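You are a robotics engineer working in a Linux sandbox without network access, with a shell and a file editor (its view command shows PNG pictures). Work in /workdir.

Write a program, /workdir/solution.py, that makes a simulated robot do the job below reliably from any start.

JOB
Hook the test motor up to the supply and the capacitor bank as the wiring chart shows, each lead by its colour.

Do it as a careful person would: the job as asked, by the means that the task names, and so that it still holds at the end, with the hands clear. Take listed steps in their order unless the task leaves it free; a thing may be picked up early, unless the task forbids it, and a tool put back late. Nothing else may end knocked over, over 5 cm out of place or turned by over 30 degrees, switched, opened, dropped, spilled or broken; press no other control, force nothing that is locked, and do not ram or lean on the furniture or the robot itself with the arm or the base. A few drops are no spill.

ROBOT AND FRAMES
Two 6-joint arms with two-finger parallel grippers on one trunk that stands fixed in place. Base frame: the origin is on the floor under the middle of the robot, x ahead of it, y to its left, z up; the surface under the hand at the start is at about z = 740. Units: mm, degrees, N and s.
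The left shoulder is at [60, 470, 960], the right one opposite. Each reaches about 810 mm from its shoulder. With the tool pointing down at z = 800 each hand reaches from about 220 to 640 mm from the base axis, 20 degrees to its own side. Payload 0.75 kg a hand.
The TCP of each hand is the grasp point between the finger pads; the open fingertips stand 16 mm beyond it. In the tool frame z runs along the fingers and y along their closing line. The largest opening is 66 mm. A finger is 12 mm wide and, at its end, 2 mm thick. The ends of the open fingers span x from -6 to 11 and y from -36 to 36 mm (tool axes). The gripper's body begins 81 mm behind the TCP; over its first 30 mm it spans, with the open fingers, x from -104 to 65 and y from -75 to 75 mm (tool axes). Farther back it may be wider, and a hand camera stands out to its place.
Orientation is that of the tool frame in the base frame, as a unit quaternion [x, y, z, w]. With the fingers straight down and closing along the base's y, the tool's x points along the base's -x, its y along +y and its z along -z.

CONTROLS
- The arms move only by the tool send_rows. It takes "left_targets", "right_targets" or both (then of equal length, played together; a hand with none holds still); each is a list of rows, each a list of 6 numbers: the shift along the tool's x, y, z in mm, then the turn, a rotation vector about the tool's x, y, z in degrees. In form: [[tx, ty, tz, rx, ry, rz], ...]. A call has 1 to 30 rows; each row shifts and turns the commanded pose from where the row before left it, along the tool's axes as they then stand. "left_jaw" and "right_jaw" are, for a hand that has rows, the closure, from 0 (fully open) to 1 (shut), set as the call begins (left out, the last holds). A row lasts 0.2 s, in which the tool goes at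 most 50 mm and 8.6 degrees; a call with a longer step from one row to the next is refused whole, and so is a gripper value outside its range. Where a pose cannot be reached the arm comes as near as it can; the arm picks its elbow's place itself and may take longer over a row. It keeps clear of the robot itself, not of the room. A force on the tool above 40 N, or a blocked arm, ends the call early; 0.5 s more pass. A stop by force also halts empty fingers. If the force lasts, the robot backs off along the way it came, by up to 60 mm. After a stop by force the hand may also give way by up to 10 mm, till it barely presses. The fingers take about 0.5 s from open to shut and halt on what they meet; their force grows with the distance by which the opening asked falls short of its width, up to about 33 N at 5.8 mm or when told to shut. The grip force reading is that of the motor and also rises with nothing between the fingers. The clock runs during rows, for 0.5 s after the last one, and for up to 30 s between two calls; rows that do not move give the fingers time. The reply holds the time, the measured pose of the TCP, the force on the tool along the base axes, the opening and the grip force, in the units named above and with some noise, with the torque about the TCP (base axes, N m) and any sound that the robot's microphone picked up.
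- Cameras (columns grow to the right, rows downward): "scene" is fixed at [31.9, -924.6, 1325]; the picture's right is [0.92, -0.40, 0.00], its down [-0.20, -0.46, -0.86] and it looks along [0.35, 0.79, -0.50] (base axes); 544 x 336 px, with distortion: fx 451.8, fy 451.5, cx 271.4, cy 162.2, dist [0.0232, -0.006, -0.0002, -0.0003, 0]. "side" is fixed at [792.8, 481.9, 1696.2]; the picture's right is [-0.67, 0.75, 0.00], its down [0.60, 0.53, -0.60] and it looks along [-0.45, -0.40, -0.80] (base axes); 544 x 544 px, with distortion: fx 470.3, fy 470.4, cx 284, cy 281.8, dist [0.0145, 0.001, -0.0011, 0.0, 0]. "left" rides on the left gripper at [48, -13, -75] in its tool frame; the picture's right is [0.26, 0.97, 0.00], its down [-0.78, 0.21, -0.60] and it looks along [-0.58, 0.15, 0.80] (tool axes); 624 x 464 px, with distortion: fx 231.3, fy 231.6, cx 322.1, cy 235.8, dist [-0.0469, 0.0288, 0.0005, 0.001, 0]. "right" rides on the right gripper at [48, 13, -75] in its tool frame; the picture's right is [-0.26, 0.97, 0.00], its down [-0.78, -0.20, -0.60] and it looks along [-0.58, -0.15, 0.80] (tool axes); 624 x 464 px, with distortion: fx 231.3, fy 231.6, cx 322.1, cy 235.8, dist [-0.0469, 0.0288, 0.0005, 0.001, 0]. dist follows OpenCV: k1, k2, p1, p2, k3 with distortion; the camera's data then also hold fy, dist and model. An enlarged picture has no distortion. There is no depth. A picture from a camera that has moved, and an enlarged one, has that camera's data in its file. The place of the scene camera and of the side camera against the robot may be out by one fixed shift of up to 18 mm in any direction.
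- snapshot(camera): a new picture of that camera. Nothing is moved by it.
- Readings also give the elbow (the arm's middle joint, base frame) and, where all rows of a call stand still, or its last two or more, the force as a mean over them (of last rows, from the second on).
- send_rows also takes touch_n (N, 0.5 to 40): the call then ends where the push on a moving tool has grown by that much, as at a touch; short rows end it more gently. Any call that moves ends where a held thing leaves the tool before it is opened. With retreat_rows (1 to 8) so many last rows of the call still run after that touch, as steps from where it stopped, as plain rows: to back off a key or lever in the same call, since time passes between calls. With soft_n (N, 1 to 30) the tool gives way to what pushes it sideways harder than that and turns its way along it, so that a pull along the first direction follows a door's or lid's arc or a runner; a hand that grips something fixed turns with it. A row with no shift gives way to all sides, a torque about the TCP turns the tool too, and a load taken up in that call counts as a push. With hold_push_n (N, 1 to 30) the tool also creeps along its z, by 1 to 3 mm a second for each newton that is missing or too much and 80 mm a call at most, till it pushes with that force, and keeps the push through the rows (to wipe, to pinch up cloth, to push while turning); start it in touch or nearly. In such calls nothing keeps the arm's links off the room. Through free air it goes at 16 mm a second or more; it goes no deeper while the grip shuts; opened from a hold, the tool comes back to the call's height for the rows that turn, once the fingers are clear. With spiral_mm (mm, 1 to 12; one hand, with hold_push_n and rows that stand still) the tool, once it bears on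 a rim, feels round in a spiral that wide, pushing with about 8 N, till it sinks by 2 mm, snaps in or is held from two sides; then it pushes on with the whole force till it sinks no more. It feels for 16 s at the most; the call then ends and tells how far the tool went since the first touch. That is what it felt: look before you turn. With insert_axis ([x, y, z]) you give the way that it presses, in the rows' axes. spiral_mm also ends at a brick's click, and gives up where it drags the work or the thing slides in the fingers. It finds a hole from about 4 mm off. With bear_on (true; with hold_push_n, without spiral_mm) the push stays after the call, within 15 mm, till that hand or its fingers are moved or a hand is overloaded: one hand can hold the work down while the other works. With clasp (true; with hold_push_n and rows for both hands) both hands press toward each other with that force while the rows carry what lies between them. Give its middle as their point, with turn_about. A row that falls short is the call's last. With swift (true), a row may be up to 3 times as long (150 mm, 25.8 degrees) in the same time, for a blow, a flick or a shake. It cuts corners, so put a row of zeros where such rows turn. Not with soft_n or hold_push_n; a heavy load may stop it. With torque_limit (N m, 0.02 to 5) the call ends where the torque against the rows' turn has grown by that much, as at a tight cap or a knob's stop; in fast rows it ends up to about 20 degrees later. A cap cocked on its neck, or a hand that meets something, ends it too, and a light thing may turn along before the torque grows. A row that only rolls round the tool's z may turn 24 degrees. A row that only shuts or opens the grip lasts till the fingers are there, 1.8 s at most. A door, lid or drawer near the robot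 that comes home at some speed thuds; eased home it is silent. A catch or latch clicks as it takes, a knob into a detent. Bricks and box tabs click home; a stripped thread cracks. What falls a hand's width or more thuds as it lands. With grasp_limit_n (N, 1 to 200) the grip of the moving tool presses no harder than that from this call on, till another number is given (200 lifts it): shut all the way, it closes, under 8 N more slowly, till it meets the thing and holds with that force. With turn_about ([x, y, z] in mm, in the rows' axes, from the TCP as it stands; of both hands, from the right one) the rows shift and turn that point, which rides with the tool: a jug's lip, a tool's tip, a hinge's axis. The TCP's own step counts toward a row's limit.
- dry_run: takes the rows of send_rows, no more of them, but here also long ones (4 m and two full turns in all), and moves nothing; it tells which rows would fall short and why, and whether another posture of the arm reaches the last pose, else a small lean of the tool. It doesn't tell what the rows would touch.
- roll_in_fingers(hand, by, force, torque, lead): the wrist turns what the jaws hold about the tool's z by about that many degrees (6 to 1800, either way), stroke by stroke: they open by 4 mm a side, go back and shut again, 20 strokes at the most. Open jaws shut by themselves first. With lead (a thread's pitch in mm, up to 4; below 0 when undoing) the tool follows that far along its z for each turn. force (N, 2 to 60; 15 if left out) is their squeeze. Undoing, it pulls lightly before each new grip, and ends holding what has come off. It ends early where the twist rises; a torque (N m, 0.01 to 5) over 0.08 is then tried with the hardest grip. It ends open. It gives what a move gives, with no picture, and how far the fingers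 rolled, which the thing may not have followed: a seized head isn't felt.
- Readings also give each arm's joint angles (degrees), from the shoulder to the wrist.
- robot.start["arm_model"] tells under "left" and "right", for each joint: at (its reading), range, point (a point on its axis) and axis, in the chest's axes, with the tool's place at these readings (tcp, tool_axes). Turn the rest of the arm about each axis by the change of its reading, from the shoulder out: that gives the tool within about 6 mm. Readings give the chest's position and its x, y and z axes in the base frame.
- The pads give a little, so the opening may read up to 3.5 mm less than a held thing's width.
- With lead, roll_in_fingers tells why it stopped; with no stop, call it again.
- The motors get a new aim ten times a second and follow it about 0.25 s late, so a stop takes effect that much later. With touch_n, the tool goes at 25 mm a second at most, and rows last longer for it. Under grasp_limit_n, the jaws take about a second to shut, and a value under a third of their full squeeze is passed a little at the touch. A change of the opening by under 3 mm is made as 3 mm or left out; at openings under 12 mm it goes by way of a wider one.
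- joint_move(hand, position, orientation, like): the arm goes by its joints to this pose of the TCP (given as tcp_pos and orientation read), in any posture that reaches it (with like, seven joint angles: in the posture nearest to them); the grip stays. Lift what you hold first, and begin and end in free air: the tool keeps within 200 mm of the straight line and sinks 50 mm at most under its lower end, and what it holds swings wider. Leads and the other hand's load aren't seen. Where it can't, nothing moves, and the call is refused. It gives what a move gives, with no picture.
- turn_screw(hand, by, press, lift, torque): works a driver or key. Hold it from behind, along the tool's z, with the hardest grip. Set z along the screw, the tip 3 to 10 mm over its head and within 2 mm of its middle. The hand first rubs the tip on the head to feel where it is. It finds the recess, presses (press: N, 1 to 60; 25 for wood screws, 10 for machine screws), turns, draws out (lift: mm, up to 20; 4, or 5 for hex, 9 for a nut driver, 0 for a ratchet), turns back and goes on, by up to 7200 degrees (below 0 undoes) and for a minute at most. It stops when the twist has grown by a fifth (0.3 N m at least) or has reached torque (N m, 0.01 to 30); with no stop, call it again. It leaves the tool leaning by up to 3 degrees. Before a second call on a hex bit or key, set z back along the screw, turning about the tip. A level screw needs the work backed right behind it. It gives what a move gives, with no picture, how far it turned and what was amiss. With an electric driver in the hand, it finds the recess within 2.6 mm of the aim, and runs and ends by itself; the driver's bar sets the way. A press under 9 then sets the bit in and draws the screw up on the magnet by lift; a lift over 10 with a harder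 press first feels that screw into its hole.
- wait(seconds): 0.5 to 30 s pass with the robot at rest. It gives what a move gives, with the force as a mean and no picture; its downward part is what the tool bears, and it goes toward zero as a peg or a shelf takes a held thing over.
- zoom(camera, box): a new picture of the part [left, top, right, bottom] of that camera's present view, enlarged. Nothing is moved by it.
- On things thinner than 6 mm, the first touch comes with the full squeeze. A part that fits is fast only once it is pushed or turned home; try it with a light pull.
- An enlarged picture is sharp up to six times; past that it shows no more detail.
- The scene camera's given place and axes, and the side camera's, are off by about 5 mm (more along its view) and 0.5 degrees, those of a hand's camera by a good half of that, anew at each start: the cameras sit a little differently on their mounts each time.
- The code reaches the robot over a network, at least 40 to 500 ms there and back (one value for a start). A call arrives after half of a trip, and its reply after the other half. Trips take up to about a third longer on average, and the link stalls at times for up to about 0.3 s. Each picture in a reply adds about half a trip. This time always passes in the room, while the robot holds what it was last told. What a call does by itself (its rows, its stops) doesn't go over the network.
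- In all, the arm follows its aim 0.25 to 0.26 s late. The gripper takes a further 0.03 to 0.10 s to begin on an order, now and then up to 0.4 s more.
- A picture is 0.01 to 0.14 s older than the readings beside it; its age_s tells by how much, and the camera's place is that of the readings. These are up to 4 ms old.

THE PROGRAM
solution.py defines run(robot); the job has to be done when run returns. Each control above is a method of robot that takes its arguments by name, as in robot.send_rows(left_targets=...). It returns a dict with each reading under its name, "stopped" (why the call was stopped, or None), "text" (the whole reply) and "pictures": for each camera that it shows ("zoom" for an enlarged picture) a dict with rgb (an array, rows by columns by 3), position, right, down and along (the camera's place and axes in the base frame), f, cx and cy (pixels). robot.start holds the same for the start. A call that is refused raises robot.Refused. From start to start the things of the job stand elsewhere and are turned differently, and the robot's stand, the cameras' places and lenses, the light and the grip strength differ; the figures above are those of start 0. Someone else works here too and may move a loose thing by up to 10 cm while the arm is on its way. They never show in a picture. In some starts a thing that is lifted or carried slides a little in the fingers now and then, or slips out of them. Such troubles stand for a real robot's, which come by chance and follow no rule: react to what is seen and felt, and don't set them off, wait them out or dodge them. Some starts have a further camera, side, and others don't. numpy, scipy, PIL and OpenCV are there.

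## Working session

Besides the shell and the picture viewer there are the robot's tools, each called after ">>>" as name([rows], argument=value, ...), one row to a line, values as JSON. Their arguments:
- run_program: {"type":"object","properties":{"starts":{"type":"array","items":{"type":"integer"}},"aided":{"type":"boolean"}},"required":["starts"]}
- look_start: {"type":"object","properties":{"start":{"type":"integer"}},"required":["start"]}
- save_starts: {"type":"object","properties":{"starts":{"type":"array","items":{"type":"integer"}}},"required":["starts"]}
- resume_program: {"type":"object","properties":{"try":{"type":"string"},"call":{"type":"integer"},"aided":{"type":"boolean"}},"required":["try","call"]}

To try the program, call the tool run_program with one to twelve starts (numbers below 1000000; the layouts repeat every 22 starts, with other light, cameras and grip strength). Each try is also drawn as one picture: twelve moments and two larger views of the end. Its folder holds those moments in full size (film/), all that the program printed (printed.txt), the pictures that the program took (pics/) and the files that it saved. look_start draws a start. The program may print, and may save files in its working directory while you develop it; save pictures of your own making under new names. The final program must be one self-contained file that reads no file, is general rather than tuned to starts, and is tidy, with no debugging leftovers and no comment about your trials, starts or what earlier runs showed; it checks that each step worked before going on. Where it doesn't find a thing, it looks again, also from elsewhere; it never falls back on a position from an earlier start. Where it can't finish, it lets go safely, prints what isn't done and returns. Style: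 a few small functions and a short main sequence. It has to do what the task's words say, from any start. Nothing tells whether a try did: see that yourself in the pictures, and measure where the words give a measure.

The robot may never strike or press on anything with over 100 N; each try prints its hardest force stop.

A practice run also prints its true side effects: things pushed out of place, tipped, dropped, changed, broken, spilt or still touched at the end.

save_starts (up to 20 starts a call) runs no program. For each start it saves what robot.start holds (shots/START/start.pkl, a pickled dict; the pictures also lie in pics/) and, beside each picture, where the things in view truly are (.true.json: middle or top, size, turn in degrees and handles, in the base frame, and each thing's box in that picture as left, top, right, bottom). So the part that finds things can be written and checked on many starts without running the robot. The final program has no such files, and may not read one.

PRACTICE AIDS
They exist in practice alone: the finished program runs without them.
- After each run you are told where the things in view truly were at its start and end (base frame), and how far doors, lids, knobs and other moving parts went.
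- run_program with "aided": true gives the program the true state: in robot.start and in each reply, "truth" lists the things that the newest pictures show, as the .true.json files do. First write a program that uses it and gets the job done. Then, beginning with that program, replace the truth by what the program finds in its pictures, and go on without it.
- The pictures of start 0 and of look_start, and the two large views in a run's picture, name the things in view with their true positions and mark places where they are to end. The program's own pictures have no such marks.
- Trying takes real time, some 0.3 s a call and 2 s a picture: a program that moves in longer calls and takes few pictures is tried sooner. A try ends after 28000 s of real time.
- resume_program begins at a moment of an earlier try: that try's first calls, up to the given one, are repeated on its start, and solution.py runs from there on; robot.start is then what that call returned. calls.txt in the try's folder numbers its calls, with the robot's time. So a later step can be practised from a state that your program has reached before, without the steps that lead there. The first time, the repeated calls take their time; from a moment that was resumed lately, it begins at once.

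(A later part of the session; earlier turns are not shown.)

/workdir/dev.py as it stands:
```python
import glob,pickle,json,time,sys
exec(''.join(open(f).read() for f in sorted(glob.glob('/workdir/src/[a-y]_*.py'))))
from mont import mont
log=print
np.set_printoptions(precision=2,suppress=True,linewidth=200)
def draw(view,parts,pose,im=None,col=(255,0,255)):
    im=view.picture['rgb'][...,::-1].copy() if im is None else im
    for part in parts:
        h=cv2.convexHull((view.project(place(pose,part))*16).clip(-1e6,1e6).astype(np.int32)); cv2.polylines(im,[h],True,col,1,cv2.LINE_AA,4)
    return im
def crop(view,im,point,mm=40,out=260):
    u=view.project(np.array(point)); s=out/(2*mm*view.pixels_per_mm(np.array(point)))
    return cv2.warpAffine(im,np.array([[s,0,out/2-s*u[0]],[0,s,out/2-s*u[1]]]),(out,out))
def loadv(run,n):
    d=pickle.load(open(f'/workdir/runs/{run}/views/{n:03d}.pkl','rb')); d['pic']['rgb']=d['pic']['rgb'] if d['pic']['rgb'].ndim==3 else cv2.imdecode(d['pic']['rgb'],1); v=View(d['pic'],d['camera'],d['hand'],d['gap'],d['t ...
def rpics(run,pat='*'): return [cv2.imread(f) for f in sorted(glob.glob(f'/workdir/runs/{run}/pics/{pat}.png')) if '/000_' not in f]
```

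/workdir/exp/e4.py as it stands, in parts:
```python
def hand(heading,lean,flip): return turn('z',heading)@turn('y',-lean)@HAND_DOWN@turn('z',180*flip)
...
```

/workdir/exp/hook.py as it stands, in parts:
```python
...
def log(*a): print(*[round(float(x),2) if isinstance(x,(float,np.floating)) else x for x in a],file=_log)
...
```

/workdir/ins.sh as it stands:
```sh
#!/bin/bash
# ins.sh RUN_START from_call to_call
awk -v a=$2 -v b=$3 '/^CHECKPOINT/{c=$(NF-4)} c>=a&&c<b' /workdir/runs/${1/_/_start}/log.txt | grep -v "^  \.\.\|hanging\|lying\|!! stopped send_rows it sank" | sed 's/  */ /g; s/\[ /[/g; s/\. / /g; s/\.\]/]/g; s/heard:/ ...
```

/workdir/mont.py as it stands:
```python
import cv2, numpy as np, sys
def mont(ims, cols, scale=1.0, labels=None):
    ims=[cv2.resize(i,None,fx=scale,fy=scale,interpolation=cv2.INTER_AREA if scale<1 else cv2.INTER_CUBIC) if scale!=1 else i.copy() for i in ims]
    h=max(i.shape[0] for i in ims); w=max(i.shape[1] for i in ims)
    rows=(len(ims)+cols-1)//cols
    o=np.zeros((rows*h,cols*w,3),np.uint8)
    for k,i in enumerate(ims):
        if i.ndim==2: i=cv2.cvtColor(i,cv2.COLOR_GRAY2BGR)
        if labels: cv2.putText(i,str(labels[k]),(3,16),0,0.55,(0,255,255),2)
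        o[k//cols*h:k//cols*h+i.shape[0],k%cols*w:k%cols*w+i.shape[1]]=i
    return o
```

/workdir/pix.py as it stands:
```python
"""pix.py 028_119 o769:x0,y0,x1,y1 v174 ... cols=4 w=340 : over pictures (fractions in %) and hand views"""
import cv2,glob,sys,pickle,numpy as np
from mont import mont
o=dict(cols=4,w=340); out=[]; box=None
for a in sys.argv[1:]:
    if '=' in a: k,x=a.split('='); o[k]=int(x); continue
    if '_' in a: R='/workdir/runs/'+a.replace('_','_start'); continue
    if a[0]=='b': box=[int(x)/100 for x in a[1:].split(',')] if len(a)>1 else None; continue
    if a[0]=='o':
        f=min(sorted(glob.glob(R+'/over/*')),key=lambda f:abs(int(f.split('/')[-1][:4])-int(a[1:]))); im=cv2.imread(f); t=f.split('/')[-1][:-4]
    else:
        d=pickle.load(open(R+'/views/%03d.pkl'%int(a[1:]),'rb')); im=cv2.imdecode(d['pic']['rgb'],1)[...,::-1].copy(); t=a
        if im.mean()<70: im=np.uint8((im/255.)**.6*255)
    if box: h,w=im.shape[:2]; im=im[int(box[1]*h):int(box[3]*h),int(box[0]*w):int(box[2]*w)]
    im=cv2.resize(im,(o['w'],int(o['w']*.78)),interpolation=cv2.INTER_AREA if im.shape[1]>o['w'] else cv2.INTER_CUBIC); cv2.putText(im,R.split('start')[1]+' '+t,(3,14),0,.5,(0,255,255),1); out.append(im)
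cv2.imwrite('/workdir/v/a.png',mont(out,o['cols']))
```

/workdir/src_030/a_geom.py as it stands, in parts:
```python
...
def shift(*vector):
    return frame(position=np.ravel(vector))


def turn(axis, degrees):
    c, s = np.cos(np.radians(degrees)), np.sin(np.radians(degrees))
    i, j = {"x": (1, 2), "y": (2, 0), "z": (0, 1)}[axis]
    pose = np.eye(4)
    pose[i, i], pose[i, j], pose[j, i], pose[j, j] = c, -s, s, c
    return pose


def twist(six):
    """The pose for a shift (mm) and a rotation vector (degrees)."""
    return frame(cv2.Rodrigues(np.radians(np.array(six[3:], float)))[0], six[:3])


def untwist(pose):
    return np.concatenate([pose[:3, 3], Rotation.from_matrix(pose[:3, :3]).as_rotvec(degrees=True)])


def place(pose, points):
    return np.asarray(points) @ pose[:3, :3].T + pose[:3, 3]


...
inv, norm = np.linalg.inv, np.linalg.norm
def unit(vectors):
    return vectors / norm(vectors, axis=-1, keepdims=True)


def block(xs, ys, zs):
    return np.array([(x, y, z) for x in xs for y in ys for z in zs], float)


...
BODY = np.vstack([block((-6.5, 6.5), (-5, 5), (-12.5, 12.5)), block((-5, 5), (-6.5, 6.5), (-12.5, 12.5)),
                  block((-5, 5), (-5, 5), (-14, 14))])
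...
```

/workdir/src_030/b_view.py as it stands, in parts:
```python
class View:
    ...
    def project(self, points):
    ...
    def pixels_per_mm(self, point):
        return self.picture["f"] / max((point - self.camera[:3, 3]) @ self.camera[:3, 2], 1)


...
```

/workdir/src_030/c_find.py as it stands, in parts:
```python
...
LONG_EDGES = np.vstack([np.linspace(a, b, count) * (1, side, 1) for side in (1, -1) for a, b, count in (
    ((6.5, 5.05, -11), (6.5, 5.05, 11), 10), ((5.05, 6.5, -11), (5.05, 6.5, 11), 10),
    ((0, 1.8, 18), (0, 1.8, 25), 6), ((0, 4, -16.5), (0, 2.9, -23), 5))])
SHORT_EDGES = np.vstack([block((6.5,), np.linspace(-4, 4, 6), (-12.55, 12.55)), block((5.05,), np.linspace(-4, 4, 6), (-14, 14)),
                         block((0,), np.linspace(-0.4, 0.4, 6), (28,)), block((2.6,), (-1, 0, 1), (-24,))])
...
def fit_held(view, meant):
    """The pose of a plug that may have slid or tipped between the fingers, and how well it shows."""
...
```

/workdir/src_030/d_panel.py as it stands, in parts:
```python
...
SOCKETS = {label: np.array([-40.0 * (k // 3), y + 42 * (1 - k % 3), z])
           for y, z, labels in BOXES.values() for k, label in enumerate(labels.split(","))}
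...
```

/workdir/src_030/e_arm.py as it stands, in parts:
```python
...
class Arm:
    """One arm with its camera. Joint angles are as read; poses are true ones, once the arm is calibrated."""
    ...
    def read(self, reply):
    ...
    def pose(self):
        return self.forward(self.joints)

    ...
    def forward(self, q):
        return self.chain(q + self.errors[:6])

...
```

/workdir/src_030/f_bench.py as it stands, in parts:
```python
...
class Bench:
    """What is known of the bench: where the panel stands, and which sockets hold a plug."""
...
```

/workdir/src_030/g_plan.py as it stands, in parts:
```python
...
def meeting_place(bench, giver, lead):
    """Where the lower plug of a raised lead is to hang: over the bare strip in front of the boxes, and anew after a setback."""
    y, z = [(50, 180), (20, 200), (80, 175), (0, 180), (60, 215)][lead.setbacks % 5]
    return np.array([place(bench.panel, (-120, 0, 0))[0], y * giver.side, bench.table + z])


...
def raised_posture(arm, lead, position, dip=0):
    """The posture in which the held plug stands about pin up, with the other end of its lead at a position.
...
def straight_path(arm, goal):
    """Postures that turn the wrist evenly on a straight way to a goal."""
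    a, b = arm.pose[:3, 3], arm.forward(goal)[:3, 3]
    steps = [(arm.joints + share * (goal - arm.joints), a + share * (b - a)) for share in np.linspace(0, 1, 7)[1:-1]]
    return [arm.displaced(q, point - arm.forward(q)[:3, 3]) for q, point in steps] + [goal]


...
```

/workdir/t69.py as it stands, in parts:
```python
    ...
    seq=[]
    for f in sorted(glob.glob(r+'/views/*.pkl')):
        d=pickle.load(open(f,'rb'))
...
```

```bash
cd /workdir; cat > t83.py <<'E'
import glob,re,numpy as np,sys
g=lambda s:[np.array(x.split(),float) for x in re.findall(r'\[([^\]]*)\]',s)]
for f in sorted(sum([glob.glob('runs/%s_*/log.txt'%r) for r in sys.argv[1:]],[])):
    L=open(f).read().splitlines(); held=None
    for i,l in enumerate(L):
        if l.startswith('  carry'): sock=l.split('[')[0][8:]
        if l.startswith('  held'): held=g(l)[0]; hq=l.split()[-2]
        if l.startswith('  over'): over=g(l)[0]; t0=float(l.split()[-1])
        if l.startswith('  felt'):
            p=g(l)[0]; nxt=L[i+1].split()[0]; t=float(l.split(']')[-1].split()[0])-t0
            ok=False
            for m in L[i+1:i+16]:
                if m.startswith('  unload'): ok='snap' in m; break
            if not ok:
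                h2=next((g(m)[0] for m in L[i+1:i+30] if m.startswith('  held')),held*np.nan)
                d=np.radians(h2[4]-held[4])
                print(f.split('/')[1][:3],f.split('/')[1][9:],sock,'over',over,'felt',p,'t%.0f'%t,nxt,'tilt %.0f>%.0f'%(held[4],h2[4]),'q',hq,'x corrected %.1f'%(p[0]+31*np.sin(d)))
E
python3 t83.py 028 029 030
```

```text
028 111 TEMP  over [ 3.5  1.1 -1. ] felt [-5.7  0.8  5.4] t18 unload tilt 0>11 q 0.71 x corrected 0.2
028 119 230 V  over [ 1.5  1.7 -3.3] felt [-8.   3.2  5. ] t18 unload tilt 6>30 q 0.71 x corrected 4.1
028 122 COM  over [ 4.2 -3.   0.1] felt [-0.7  6.   0.4] t18 unload tilt 4>5 q 0.81 x corrected -0.4
028 124 COM  over [ 3.4 -2.4 -1.3] felt [ 2.7 -0.1  5. ] t17 press tilt 8>-1 q 0.72 x corrected -1.9
028 127 U2  over [ 3.3 -2.  -2.7] felt [3.  1.  4.5] t7 unload tilt -2>7 q 0.61 x corrected 7.6
028 127 Z1  over [ 1.9  1.4 -3.6] felt [-5.4 -5.6  1. ] t19 unload tilt 14>18 q 0.69 x corrected -3.4
028 127 Z1  over [-0.7  0.7 -2. ] felt [-8.  -7.5  1. ] t18 unload tilt 19>21 q 0.69 x corrected -7.1
028 127 Z1  over [ 5.1  2.7 -0.2] felt [-5.4 -4.1  4.5] t18 unload tilt 19>43 q 0.68 x corrected 6.8
030 134 Z2  over [ 2.   1.2 -3.4] felt [-6.1 -6.8  1.2] t19 unload tilt 0>2 q 0.72 x corrected -5.2
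030 137 COM  over [ 2.  -1.3 -2.6] felt [-1.8  0.2  8.4] t9 press tilt 15>20 q 0.73 x corrected 1.0
030 137 COM  over [-0.9 -0.5 -3.8] felt [-2.6  0.3  8. ] t9 press tilt 17>18 q 0.72 x corrected -2.0
030 137 Z1  over [ 1.3  1.9 -3.9] felt [-0.3 -1.   1.7] t19 unload tilt 3>-8 q 0.73 x corrected -6.1
030 140 N  over [ 2.9  1.3 -2.9] felt [5.  1.6 2.2] t18 unload tilt 1>14 q 0.8 x corrected 11.6
030 145 U1  over [ 2.9  0.  -2.5] felt [-3.3 -1.6  8.5] t11 unload tilt 0>6 q 0.72 x corrected -0.1
030 145 U1  over [-0.5 -0.2 -2.9] felt [-4.3 -2.3  7.3] t10 unload tilt 7>15 q 0.7 x corrected 0.2
030 145 U1  over [ 6.9  1.3 -2.6] felt [ 5.5 -1.   5.6] t19 unload tilt 14>43 q 0.75 x corrected 20.1
030 145 U1  over [ 2.7  0.  -2.6] felt [ 4.4 -1.   8.5] t6 unload tilt -6>-7 q 0.67 x corrected 4.1
030 145 U1  over [  -6.2    0.3 -102.2] felt [ -6.2  -0.6 -47.9] t13 unload tilt -17>-7 q 0.66 x corrected -0.9
030 145 U1  over [ 6.2 -0.1 -3.8] felt [ 8.2 -0.   2.6] t19 unload tilt 7>29 q 0.72 x corrected 19.9
030 145 U1  over [ -8.   -1.7 -53.3] felt [-5.1 -0.9  8.4] t11 unload tilt -16>-2 q 0.69 x corrected 2.6
030 145 U1  over [-0.3 -0.  -1.4] felt [-4.4 -0.9  7.9] t10 unload tilt -2>6 q 0.72 x corrected -0.0
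030 145 U1  over [ 6.3 -0.3 -3.1] felt [5.4 0.  1.8] t19 unload tilt 6>27 q 0.74 x corrected 16.5
030 145 TH  over [ 3.1 -0.9 -2.9] felt [ 2.7 -0.2  5.3] t6 unload tilt -0>-4 q 0.72 x corrected 1.1
030 145 Z2  over [ 1.7  2.1 -3.4] felt [-5.6 -8.8  0.8] t19 unload tilt 0>1 q 0.74 x corrected -5.3
030 150 230 V  over [ 1.5  1.2 -3.6] felt [0.  0.3 9.6] t4 press tilt 3>22 q 0.73 x corrected 10.2
030 150 Z2  over [ 2.5  1.  -2.6] felt [-8.8 -6.7  0.8] t19 unload tilt 1>1 q 0.74 x corrected -8.7
030 150 EARTH  over [ 1.7  1.5 -3.6] felt [ 0.5 -7.7  1.1] t19 unload tilt 7>7 q 0.77 x corrected 0.8
030 151 U1  over [ 2.1 -1.9 -2.8] felt [-0.3 -1.6  1.1] t19 unload tilt -4>1 q 0.65 x corrected 2.3
```

```bash
cd /workdir; cat > t84.py <<'E'
from dev import *
out=[]
for R,n in [('030_start145',52),('030_start145',54),('030_start145',58),('030_start145',60),('030_start145',75),('030_start145',77),('030_start137',41),('030_start150',102)]:
    v=loadv(R,n); pose,q=fit_held(v,v.hand@v.d['meant']); e=untwist(inv(v.hand@v.d['meant'])@pose)
    im=v.picture['rgb'][...,::-1].copy(); im=np.uint8(255*(im/255.)**.7); 
    for p in v.project(place(pose,np.vstack([LONG_EDGES,SHORT_EDGES]))): cv2.circle(im,tuple(map(int,p)),2,(0,255,0),-1)
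    im=cv2.resize(im,(450,335)); cv2.putText(im,'%s v%d q%.2f t%.0f z%.1f'%(R[9:],n,q,e[4],e[2]),(3,14),0,.5,(0,255,255),1); out.append(im)
cv2.imwrite('v/a.png',mont(out,4))
E
python3 t84.py
cat > t85.py <<'E'
import glob,re,numpy as np,sys
from dev import *
g=lambda s:[np.array(x.split(),float) for x in re.findall(r'\[([^\]]*)\]',s)]
rows=[]
for f in sorted(sum([glob.glob('runs/%s_*/log.txt'%r) for r in sys.argv[1:]],[])):
    L=open(f).read().splitlines()
    for i,l in enumerate(L):
        if l.startswith('  held'): held=g(l)[0]; hv=int(l.split()[1])
        if l.startswith('  unload') and L[i-1].startswith('  press'):
            d=pickle.load(open(f[:-7]+'views/%03d.pkl'%hv,'rb')); H=d['meant']@twist(held)
            tips=place(inv(H),block((-5.5,5.5),(6,),(16.5,)))
            p=L[i-1]; rows.append((tips[:,2].max(),tips[:,0].min(),float(p.split()[1]),g(p)[0][2],'snap' in l,f[5:8]+f[14:17],held[[0,2,4]]))
rows.sort(key=lambda r:-r[0])
for r in rows[:22]: print('tip z %.1f x %.1f force %.0f depth %.1f'%r[:4],*r[4:])
print(np.percentile([r[0] for r in rows],[5,25,50,75,95]))
print('hard'); 
for r in rows[22:]:
    if r[2]>26: print('tip z %.1f x %.1f force %.0f depth %.1f'%r[:4],*r[4:])
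E
python3 t85.py 028 029 030;  ./ins.sh 030_151 198 220 | cut -c1-120
```

```text
tip z 11.8 x -11.6 force 33 depth 12.5 True 030150 [ 0.1 -4.2 -0.7]
tip z 10.3 x -13.1 force 20 depth 14.0 True 028127 [ 1.7 -2.5 -3.3]
tip z 10.3 x -15.0 force 20 depth 13.9 True 028124 [ 3.6 -2.7 -0.6]
tip z 10.3 x -10.3 force 20 depth 13.4 True 028124 [-1.5 -3.5 11.5]
tip z 10.2 x -9.1 force 20 depth 14.4 True 030140 [-2.4 -2.7 -1.1]
tip z 10.2 x -0.2 force 36 depth 11.8 False 030137 [-6.2 -4.5 16.9]
tip z 10.1 x -14.1 force 25 depth 14.8 True 030140 [ 2.6 -2.5 -0.7]
tip z 10.1 x -11.4 force 20 depth 13.5 True 028127 [-0.2 -2.5  0.2]
tip z 9.9 x -10.3 force 20 depth 13.4 True 030137 [-1.2 -2.4  0.7]
tip z 9.8 x -20.2 force 20 depth 15.2 True 030150 [ 8.5 -3.4  5.2]
tip z 9.7 x -10.0 force 20 depth 13.5 True 029141 [-1.2 -1.8 -7.6]
tip z 9.6 x -0.7 force 36 depth 11.4 False 030137 [-5.6 -4.2 14.7]
tip z 9.6 x -11.2 force 20 depth 13.2 True 028126 [-0.1 -1.8 -4.3]
tip z 9.6 x -15.0 force 20 depth 13.1 True 030137 [ 3.4 -2.  -0.3]
tip z 9.6 x -4.9 force 20 depth 14.1 True 028126 [-6.7 -1.8  8.9]
tip z 9.6 x -12.3 force 20 depth 13.9 True 028119 [ 0.9 -2.   0.1]
tip z 9.5 x -8.2 force 20 depth 13.6 True 028117 [-3.3 -2.1 -0.8]
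tip z 9.4 x -12.8 force 20 depth 13.4 True 028126 [ 1.3 -1.8 -1. ]
tip z 9.4 x -10.5 force 14 depth 12.8 True 028124 [-1.2 -2.1  4. ]
tip z 9.2 x -13.6 force 20 depth 14.4 True 030134 [ 2.1 -1.6 -0.7]
tip z 9.2 x -13.2 force 25 depth 14.1 True 030161 [ 1.6 -1.6 -0.3]
tip z 9.2 x -12.6 force 20 depth 12.9 True 028126 [ 1.  -1.8  0.9]
[2.64 5.11 6.72 7.99 9.61]
hard
tip z 9.2 x -9.7 force 29 depth 15.9 True 028127 [ -1.6  -1.2 -11.3]
tip z 8.9 x -11.8 force 29 depth 14.0 True 030145 [ 0.2 -1.4  0.4]
tip z 7.6 x -3.9 force 36 depth 16.9 False 028124 [-2.3 -3.1  7.7]
tip z 7.6 x -10.6 force 33 depth 16.3 True 028126 [-0.9 -0.1  0. ]
tip z 6.0 x -14.4 force 33 depth 17.8 True 028122 [ 2.9  1.6 -0.3]
tip z 6.0 x -0.2 force 33 depth 19.7 False 030150 [-6.2 -1.3  2.7]
tip z 5.7 x -6.4 force 33 depth 19.7 True 029139 [ 0.  -1.6  1.1]
tip z 4.9 x -6.0 force 29 depth 15.0 True 028117 [ 0.6 -1.3 12.6]
tip z 3.9 x -8.7 force 29 depth 14.8 True 030152 [2.4 0.3 1.7]
tip z 3.6 x -7.1 force 32 depth 13.6 True 028120 [ 0.5  0.7 -1.3]
CHECKPOINT blue call 198 clock 423.0 view 55
 carry U2 [54.8 25.1 94 58.7 27.3 -76 ] [62 51.8 70 -53.2 63.2 110.2] -20 -1.25
 held 55 [-2 0.7 -1.4 0.5 0.1 1.2] 0.71 12.0
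 aim 56 [-0.2 -0 -0.2] [0.4 0.1 0.3] 9 1.0
 held 57 [-2 0.8 -1.4 0.5 0 0.6] 0.73 12.0
 aim 58 [-0.3 -0.1 -0.1] [0.4 0 0.3] 10 1.0
 upstream [0.9 -2 -0 ]
 over [1.4 -1.6 -3.5] 439.9
 !! stopped send_rows it sank and bears again, or is held from two sides; the com press_home
 felt [-0.8 0.4 7.8] [-3 -4.5 7 ] 448.9 
 press 14 [-0.7 0.1 8 ] [1 1.3 7.7] 
 press 20 [-0.4 -0.3 14.1] [3.6 1.8 16 ]  snap
 unload [-0.4 -0.1 13.7] [-1.5 -1.3 0.5]  snap
 seated U2 True
```

View /workdir/v/a.png

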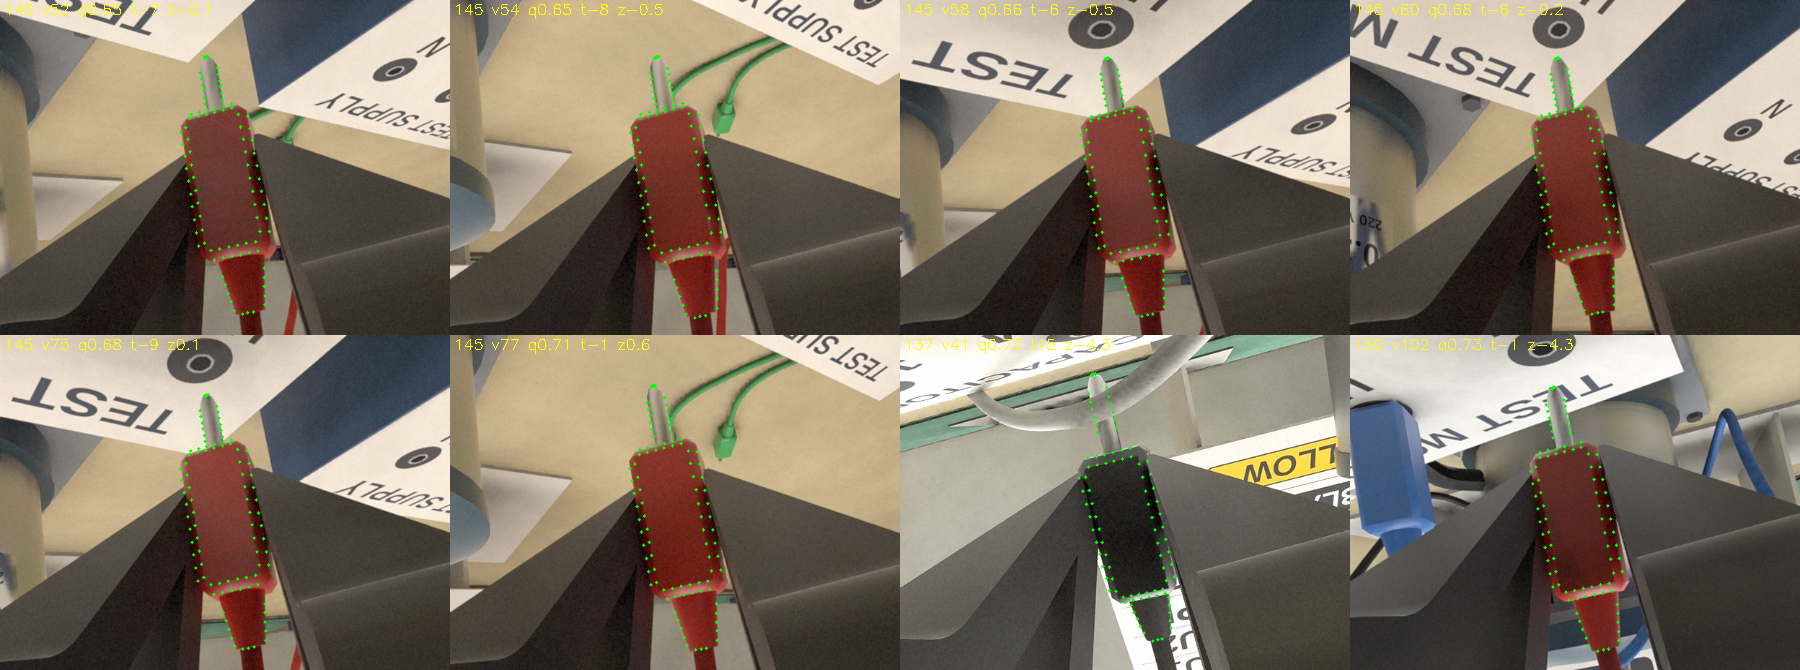

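```bash
cd /workdir; python3 pix.py cols=4 w=440 030_137 v40 v42 v44 v48 o121 o190 v116 v126 030_151 o245 v254 v255 v253; ls runs/030_start137/over | head -20 | tr '\n' ' '; grep inspect runs/030_start151/log.txt; awk '/call 193/,/call 256/' runs/030_start137/log.txt | cut -c1-150
```

```text
0067_rolled.jpg 0069_lifted.jpg 0071_circled.jpg 0089_rolled.jpg 0091_aside.jpg 0096_carried.jpg 0117_released.jpg 0123_trailed.jpg 0125_carried.jpg 0189_setback.jpg 0216_rolled.jpg 0218_lifted.jpg 0220_circled.jpg 0229_setback.jpg 0241_setback.jpg 0253_setback.jpg 0296_rolled.jpg 0298_lifted.jpg 0300_circled.jpg 0313_setback.jpg   inspect 250 {'115 V': 0.75, '230 V': 0.44, 'N': 0.37, 'AUX': 0.81, 'TEMP': 0.31, 'EARTH': 0.44}
  inspect 252 {'U1': 0.44, 'U2': 0.47, 'Z1': 0.41, 'TH': 0.15, 'PE': 0.44, 'Z2': 0.29}
  inspect 254 {'COM': 0.34, '12 uF': 1.0, '16 uF': 1.0, '20 uF': 0.42, '25 uF': 1.0, '30 uF': 1.0}
CHECKPOINT black call 193 clock 374.5 view 50
  aim 50 [ 0.   0.2 -0.1] [ 0.1  0.1 -0. ] 11 0.0
  gap 11.9
  pull 6 [-0.3 -0.5 13.4] [-3.3  3.2 -5.5] 11.9 heard: snap
  pull 12 [-0.6 -0.7 12.9] [-3.1  1.5 -7.9] 11.9 heard: snap
  pull 17 [-1.1 -1.2 12. ] [ -1.6   3.1 -12.3] 11.9 heard: snap
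  pull 21 [-1.3 -1.4 11.6] [ -2.9   2.9 -17.3] 11.9 heard: snap
  pull 24 [-2.2 -1.5 10.3] [  0.1  -1.  -22.7] 11.9 heard: snap
  pull 27 [-12.  -20.8  -8.6] [  6.9 -13.2 -19.9] 11.9 heard: snapheard: pop
CHECKPOINT black call 213 clock 417.6 view 51
    hanging [51, 52] [ 318.    -9.2 1033.1] [ 29.2  18.  -77.8 -24.4 -60.9   0.8] quality 0.77
 setback the hanging plug is not in sight
CHECKPOINT black call 232 clock 463.8 view 53
    hanging [53, 54] [305.  106.5 990.1] [-26.5  31.1 -59.8  27.6  22.9   3.8] quality 0.75
 setback the hanging plug is not in sight
CHECKPOINT black call 244 clock 485.1 view 55
    hanging [55, 56] [ 308.6  -27.3 1018.8] [ 27.3  27.4 -83.5  42.7 -60.9 -23.4] quality 0.89
 setback the hanging plug is not in sight
CHECKPOINT black call 256 clock 506.3 view 57
```

View /workdir/v/a.png

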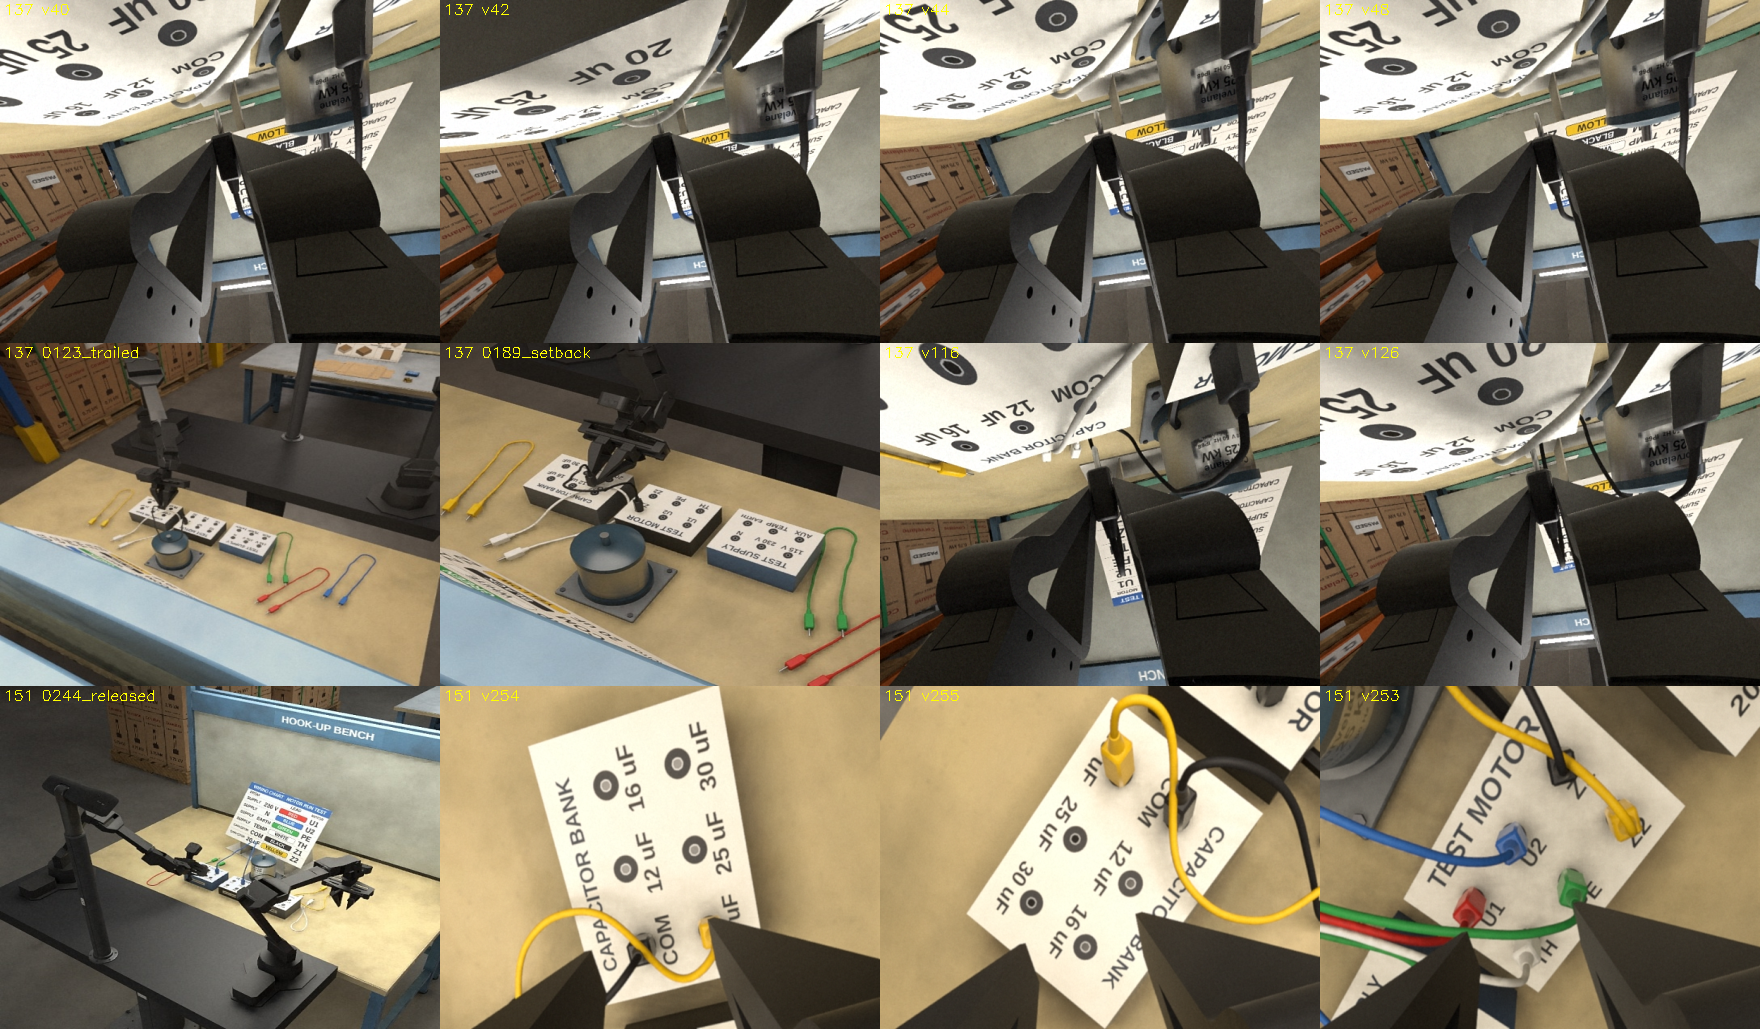

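```bash
cd /workdir; cat > t86.py <<'E'
from dev import *
R,sock=sys.argv[1].replace('_','_start'),sys.argv[2]; out=[]
for f in sorted(glob.glob('runs/'+R+'/views/*.pkl')):
    n=int(f[-7:-4]); d=pickle.load(open(f,'rb'))
    if not d['filled'] or sock not in d['filled']: continue
    v=loadv(R,n); P=d['panel']@shift(SOCKETS[sock])@turn('z',d['filled'][sock])@turn('y',180)@shift(0,0,-14); c=place(P,(0,0,8))
    u=v.project(c); ray=unit(c-v.camera[:3,3])
    if not(20<u[0]<600 and 20<u[1]<440) or v.pixels_per_mm(c)<1.8 or ray[2]<-.6 or v.hidden[int(u[1]),int(u[0])]>0 or ray@v.camera[:3,2]<.3: continue
    im=crop(v,draw(v,[BODY],P) if 0 else v.picture['rgb'][...,::-1].copy(),c,22,220)[::-1,::-1].copy(); cv2.putText(im,'v%d'%n,(3,14),0,.5,(0,255,255),1); out.append(im)
cv2.imwrite('v/a.png',mont(out[:24],8)); print(len(out))
E
python3 t86.py 030_151 U2; ./ins.sh 030_151 298 336 | cut -c1-120
```

```text
16
CHECKPOINT red call 298 clock 621.1 view 77
 carry U1 [52.1 27 91.6 60.9 33.7 -83.2] [62.9 54.8 63.9 -53.7 59.1 102.2] -10 -5.15
 held 77 [3.1 0.5 -1.1 0.2 0.4 -0.6] 0.66 12.0
 aim 78 [-0.5 0.1 -0.4] [0.4 0.1 0.4] 6 1.0
 held 79 [2.2 0.3 0.1 0.6 -4 -0.2] 0.65 12.0
 aim 80 [-0.6 -0.1 -0.4] [0.4 0.1 0.3] 7 1.0
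 upstream [1.3 -1.9 -0 ]
 over [2.1 -1.9 -2.8] 637.8
 felt [-0.3 -1.6 1.1] [-0.3 0.7 7.7] 656.8 
 unload [-2.5 -16.6 1.1] [-4.5 -6.2 3.4] 
 pull 6 [10.1 -48.4 0.8] [4.7 11.7 0.2] 12.0 
 pull 12 [3.3 -57.1 -18.5] [4.7 8.6 -0.1] 12.0 
 held 81 [3.1 0.6 -1.4 -0.7 0.9 0.4] 0.67 12.0
 aim 82 [-0.7 0.1 -0.2] [0.3 0.1 0.3] 7 1.0
 held 83 [3.1 0.6 -1.5 -0.5 0.4 -0.1] 0.68 12.0
 aim 84 [-0.5 -0 -0 ] [0.4 0.1 0.3] 6 1.0
 upstream [0.5 -0.8 -0 ]
 over [-0.9 -0.9 -2.5] 678.3
 !! stopped send_rows it sank and bears again, or is held from two sides; the com press_home
 felt [-0.6 0.3 9.3] [-0.6 0.1 7.8] 690.7 
 press 14 [-0.6 0.4 9.1] [-1.3 -5.8 6.2] 
 press 20 [-0.6 0 14.1] [4.4 7.6 17.3]  snap
 unload [-0.5 -0.1 13.8] [-0.1 2.7 1.4]  snap
 seated U1 True
```

View /workdir/v/a.png

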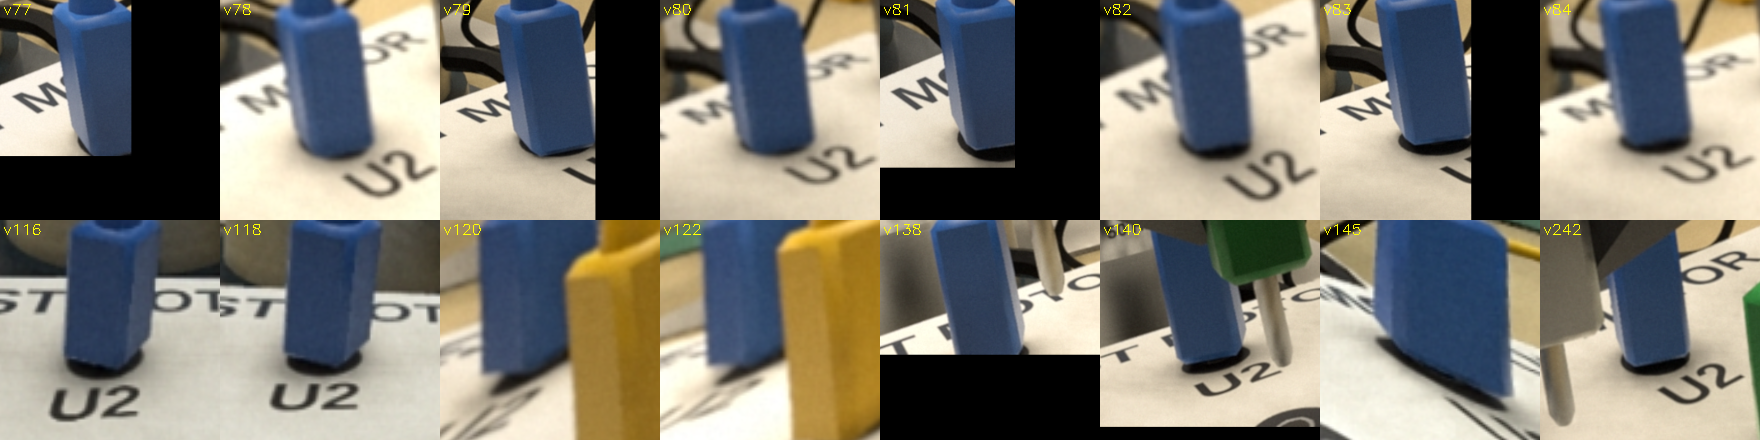

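```bash
cd /workdir; grep -h "^  \.\." runs/030_*/log.txt | cut -c1-110 | sed 's/[0-9.-]\+/N/g' | sort | uniq -c | sort -rn | head; grep -B3 -A1 "felt \[-0.3 -1.6" runs/030_start151/log.txt | cut -c1-260; ./ins.sh 030_140 376 580 | cut -c1-190; ls runs/030_start140/over | awk -F_ '$1>370 && $1<600' | tr '\n' ' '
```

```text
     61   N the right tool went since the first touch: [N, N, N]
     56   N the left tool went since the first touch: [N, N, N]
  upstream [ 1.3 -1.9 -0. ]
  over [ 2.1 -1.9 -2.8] 637.8
  .. the right tool went since the first touch: [-1.4, -5.9, -0.3]
  felt [-0.3 -1.6  1.1] [-0.3  0.7  7.7] 656.8 
  unload [ -2.5 -16.6   1.1] [-4.5 -6.2  3.4] 
CHECKPOINT white call 376 clock 853.5 view 95
 plugs []
 plugs []
 plugs []
 plugs []
 plugs []
 plugs []
 plugs []
 plugs []
 plugs [(array([174., -192., -41]), -5, -3, np.float32(0.0)), (array([171., -236., -41]), -5, -2, np.float32(0.15))]
 runs 135 [552 290]
 plan -51.5 right (15, 0, 26) [31.7 63.8 47.4 14.1 40.2 -156.1]
 hover 136 [1.8 0.1 0.7 0.1 -0.7 -3 ]
 hover 137 [2 0.4 0.9 -0.1 -0.2 -1.4]
 down [3.9 0.7 -0.1 0.3 0.1 0.2] 0.68 [-10.6 -6.5 3.8]
 gap 0.0
 gap 0.0
 setback the fingers did not close on the plug alone
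CHECKPOINT white call 458 clock 997.1 view 138
 plugs [(array([174., -183., -41]), 2, 0, np.float32(0.0)), (array([170., -237., -41]), -6, -9, np.float32(0.17))]
 runs 142 [688 341]
 plugs [(array([171., -236., -41]), -5, 1, np.float32(0.12)), (array([173., -182., -41]), 2, 0, np.float32(0.0))]
 runs 148 [371 732]
 plugs [(array([174., -182., -41]), 2, 0, np.float32(0.0))]
 plugs []
 plugs []
 plan -36.15 right (15, 0, 12) [31.9 62.6 46.8 -1.9 49.3 -148.1]
 hover 157 [0.1 -0.2 2.5 -1.1 0.2 -3.1]
 hover 158 [0.4 -0.1 3.8 -0.4 -0.5 -3.3]
 down [3.1 -1.2 -2.3 0.2 0.5 0.1] 3.21 [-10.6 -7.2 5.6]
 gap 12.0
CHECKPOINT white call 505 clock 1092.9 view 159
 flipped [34.3 39.4 1.9 0.5 77.7 -170.1] [34.1 16.8 50.6 0 45 -170 ]
 awkward 0 9.99 6.7
 !! stopped send_rows the force on the tool passed its limit at 40 N (the reading move
 setback stopped in row 25 (right hand): the force on the tool passed its limit at 40 N (the readings are from after the stop); th
 !! stopped send_rows the arm was blocked (hand on the other arm); the commanded move
 flipped [82.5 63.6 10 -105.6 59.9 -160.8] [-16.4 -23.9 118.2 -2.6 83.6 -22.9]
CHECKPOINT white call 536 clock 1169.5 view 163
 !! stopped send_rows the arm was blocked; the commanded pose is now the measured move
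 setback stopped in row 14 (right hand): the arm was blocked; the commanded pose is now the measured one
CHECKPOINT white call 542 clock 1183.4 view 163
 flipped [47.4 71.4 1.7 6.3 126.7 15.5] [18.2 37.4 54.7 2.7 103 12.3]
 plugs []
 plugs []
 plugs []
 plugs []
 plugs [(array([-100., -26., -41]), 119, -21, np.float32(0.0))]
 plan -16.63 left (28, 0, -12) [59.4 48.4 73.7 -14.1 65.7 12 ]
 hover 177 [1.4 0.6 -0.8 -1.8 -3.5 0 ]
 hover 178 [2.2 0.2 -1.7 -2.1 -5.1 0.9]
 down [-1.7 1.6 -3.8 -0 -0.7 0 ] 3.97 [0.9 -1.9 2.5]
 gap 12.0
 held 179 [-2.6 0.7 0.5 -0.6 3 0.5] 0.69 12.0
CHECKPOINT white call 579 clock 1247.8 view 180
 awkward 0 6.68 6.7
 catch 0 [7.1 -7.7 -14.7] [4.5 -5 -3.6] [0.7 0 -0.1 0 0.1 0.1] [44.9 20.8 105.6 72.6 41.8 -123.3]
 gap 12.0
 hang 452.38 [-1.4 -21.6 5 ]
 held 184 [-0.9 1 1.3 -0.2 -4.5 0.8] 0.7 12.0
 held 185 [-3.3 0.7 -0.1 -0.7 5.3 0.1] 0.73 11.8
0373_released.jpg 0375_black.jpg 0454_setback.jpg 0507_rolled.jpg 0510_lifted.jpg 0512_circled.jpg 0527_setback.jpg 0539_setback.jpg 0582_rolled.jpg 0584_lifted.jpg 0586_circled.jpg 
```

```bash
cd /workdir; python3 pix.py cols=4 w=440 030_140 o375 o455 o507 o509 o511 v161 v162 o530 o540 o581 030_137 o216 o218 o220 o229 o313 v71
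```

```text
(no output)
```

View /workdir/v/a.png

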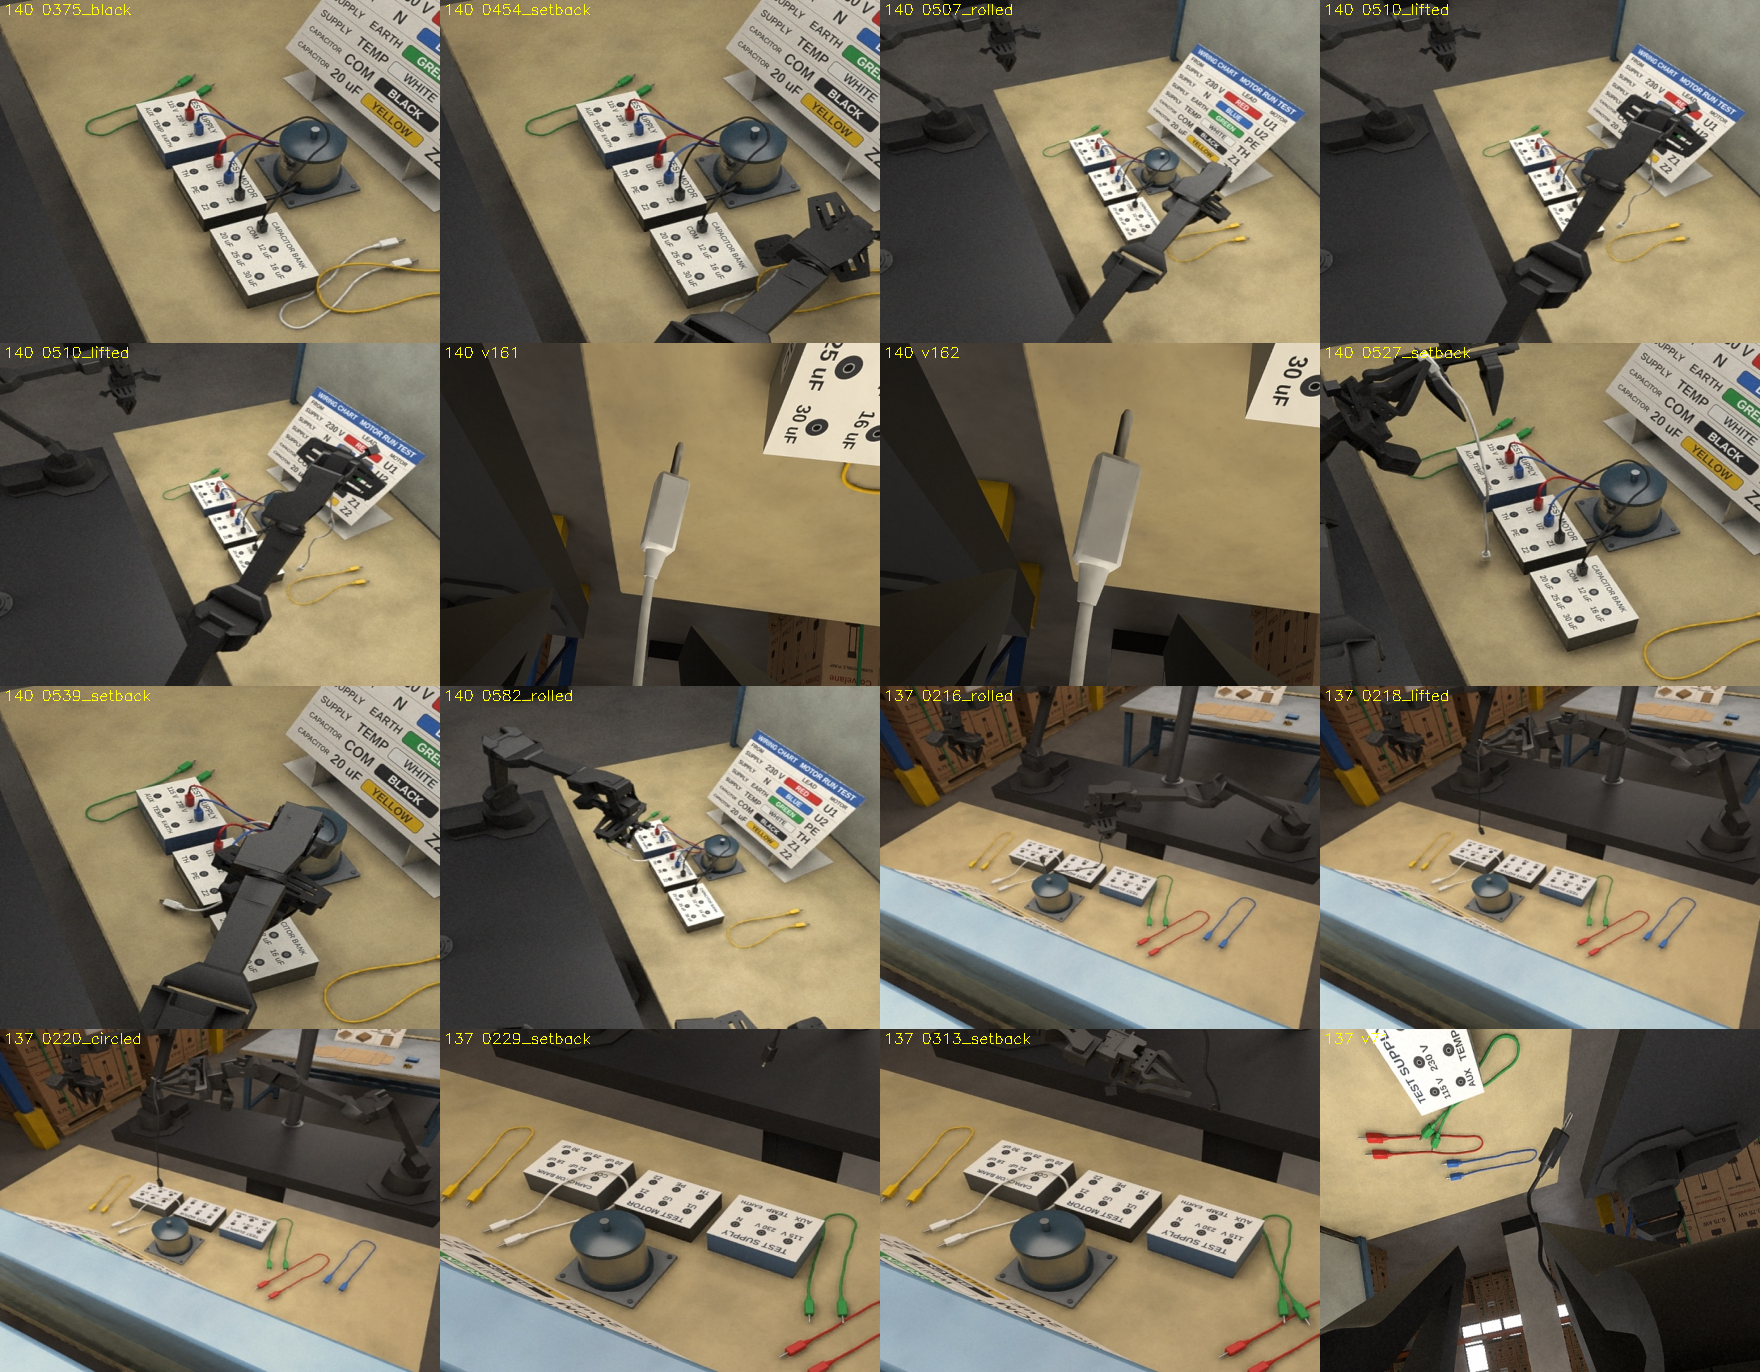

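```bash
cd /workdir; sed -n 505,545p runs/030_start140/calls.txt | tr '\n' ';'; echo; cat > t87.py <<'E'
from dev import *
def load(run,n):
    _,B,A=pickle.load(open(f'runs/{run}/cp_{n}.pkl','rb')); arms={}
    for k,d in A.items(): a=arms[k]=Arm.__new__(Arm); a.__dict__.update(d)
    b=Bench(arms); b.__dict__.update(B); return b
if __name__=='__main__':
    b=load('030_start140',505); L,R=b.arms['left'],b.arms['right']; lead=[l for l in b.leads if l.colour=='white'][0]
    m=meeting_place(b,R,lead); print(m,lead)
    q1=raised_posture(R,lead,m); q2=raised_posture(R,lead,np.array([m[0],30,m[2]]),20); print(q1,q2,R.crook,R.upper,R.fore,R.reach,R.low,R.high)
    R.joints=q1
    for q in straight_path(R,q2): print(q,R.forward(q)[:3,3])
    for n in (161,162): print(loadv('030_start140',n).d['q'])
    b=load('030_start140',536); print([(a.joints,a.pose[:3,3]) for a in b.arms.values()])
E
python3 t87.py; python3 pix.py cols=2 w=800 030_140 o527; ls runs/030_start140/film
```

```text
505 1092.9 s wait;506 1096.0 s send_rows;507 1096.5 s snapshot;508 1101.7 s send_rows;509 1102.9 s joint_move;510 1103.3 s snapshot;511 1109.9 s send_rows;512 1110.4 s snapshot;513 1112.3 s send_rows;514 1117.1 s send_rows;515 1121.5 s send_rows;516 1128.4 s wait;517 1129.9 s send_rows;518 1130.3 s zoom;519 1132.7 s send_rows;520 1133.2 s zoom;521 1136.4 s send_rows;522 1136.9 s zoom;523 1139.7 s send_rows;524 1140.1 s zoom;525 1143.8 s send_rows;526 1149.8 s send_rows;527 1150.2 s zoom;528 1151.8 s wait;529 1153.2 s wait;530 1156.4 s send_rows;531 1158.1 s send_rows;532 1161.4 s send_rows;533 1163.1 s send_rows;534 1164.3 s send_rows;535 1168.1 s joint_move;536 1169.5 s wait;537 1174.3 s send_rows;538 1178.6 s send_rows;539 1179.0 s zoom;540 1180.6 s wait;541 1182.0 s wait;542 1183.4 s wait;543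 1184.7 s send_rows;544 1186.8 s joint_move;545 1187.2 s snapshot;
[328.49 -20.   942.  ] namespace(colour='white', hang=460.0, last_seen=array([ 618.41, -138.86,  749.  ]), setbacks=1, hand_overs=0)
[  85.33   27.3    34.76 -103.17   74.83 -122.11] [  83.84   36.21   33.52 -124.09   69.32 -108.97] 11.237071572604172 305.8280726159716 299.9806660436636 199.6954681508822 [-175. -104.    2. -175. -105. -175.] [175.  70. 159. 175. 126. 175.]
[  85.26   28.5    35.27 -106.66   73.91 -119.92] [ 297.8   -11.67 1395.07]
[  85.12   29.75   35.62 -110.14   72.99 -117.73] [ 295.97   -3.33 1394.1 ]
[  84.9    31.07   35.76 -113.63   72.08 -115.54] [ 294.14    5.   1393.14]
[  84.61   32.51   35.61 -117.12   71.16 -113.35] [ 292.3    13.33 1392.18]
[  84.25   34.15   34.99 -120.6    70.24 -111.16] [ 290.47   21.67 1391.22]
[  83.84   36.21   33.52 -124.09   69.32 -108.97] [ 288.64   30.   1390.26]
[ 46.07  11.55  99.11  47.16  50.98 -81.8 ]
[ 48.41  17.09  96.54  48.53  45.65 -82.  ]
[(array([ 30.71,  -0.33,  98.59,  45.64,  61.52, -72.31]), array([ 366.16,  141.86, 1089.15])), (array([-14.72,  47.7 ,   1.18,  -7.07, 127.05, -27.48]), array([ 528.61, -616.57, 1120.18]))]
00_0s.png
01_55s.png
02_113s.png
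03_191s.png
04_303s.png
05_475s.png
06_659s.png
07_858s.png
08_1062s.png
09_1311s.png
10_1617s.png
11_1915s.png
```

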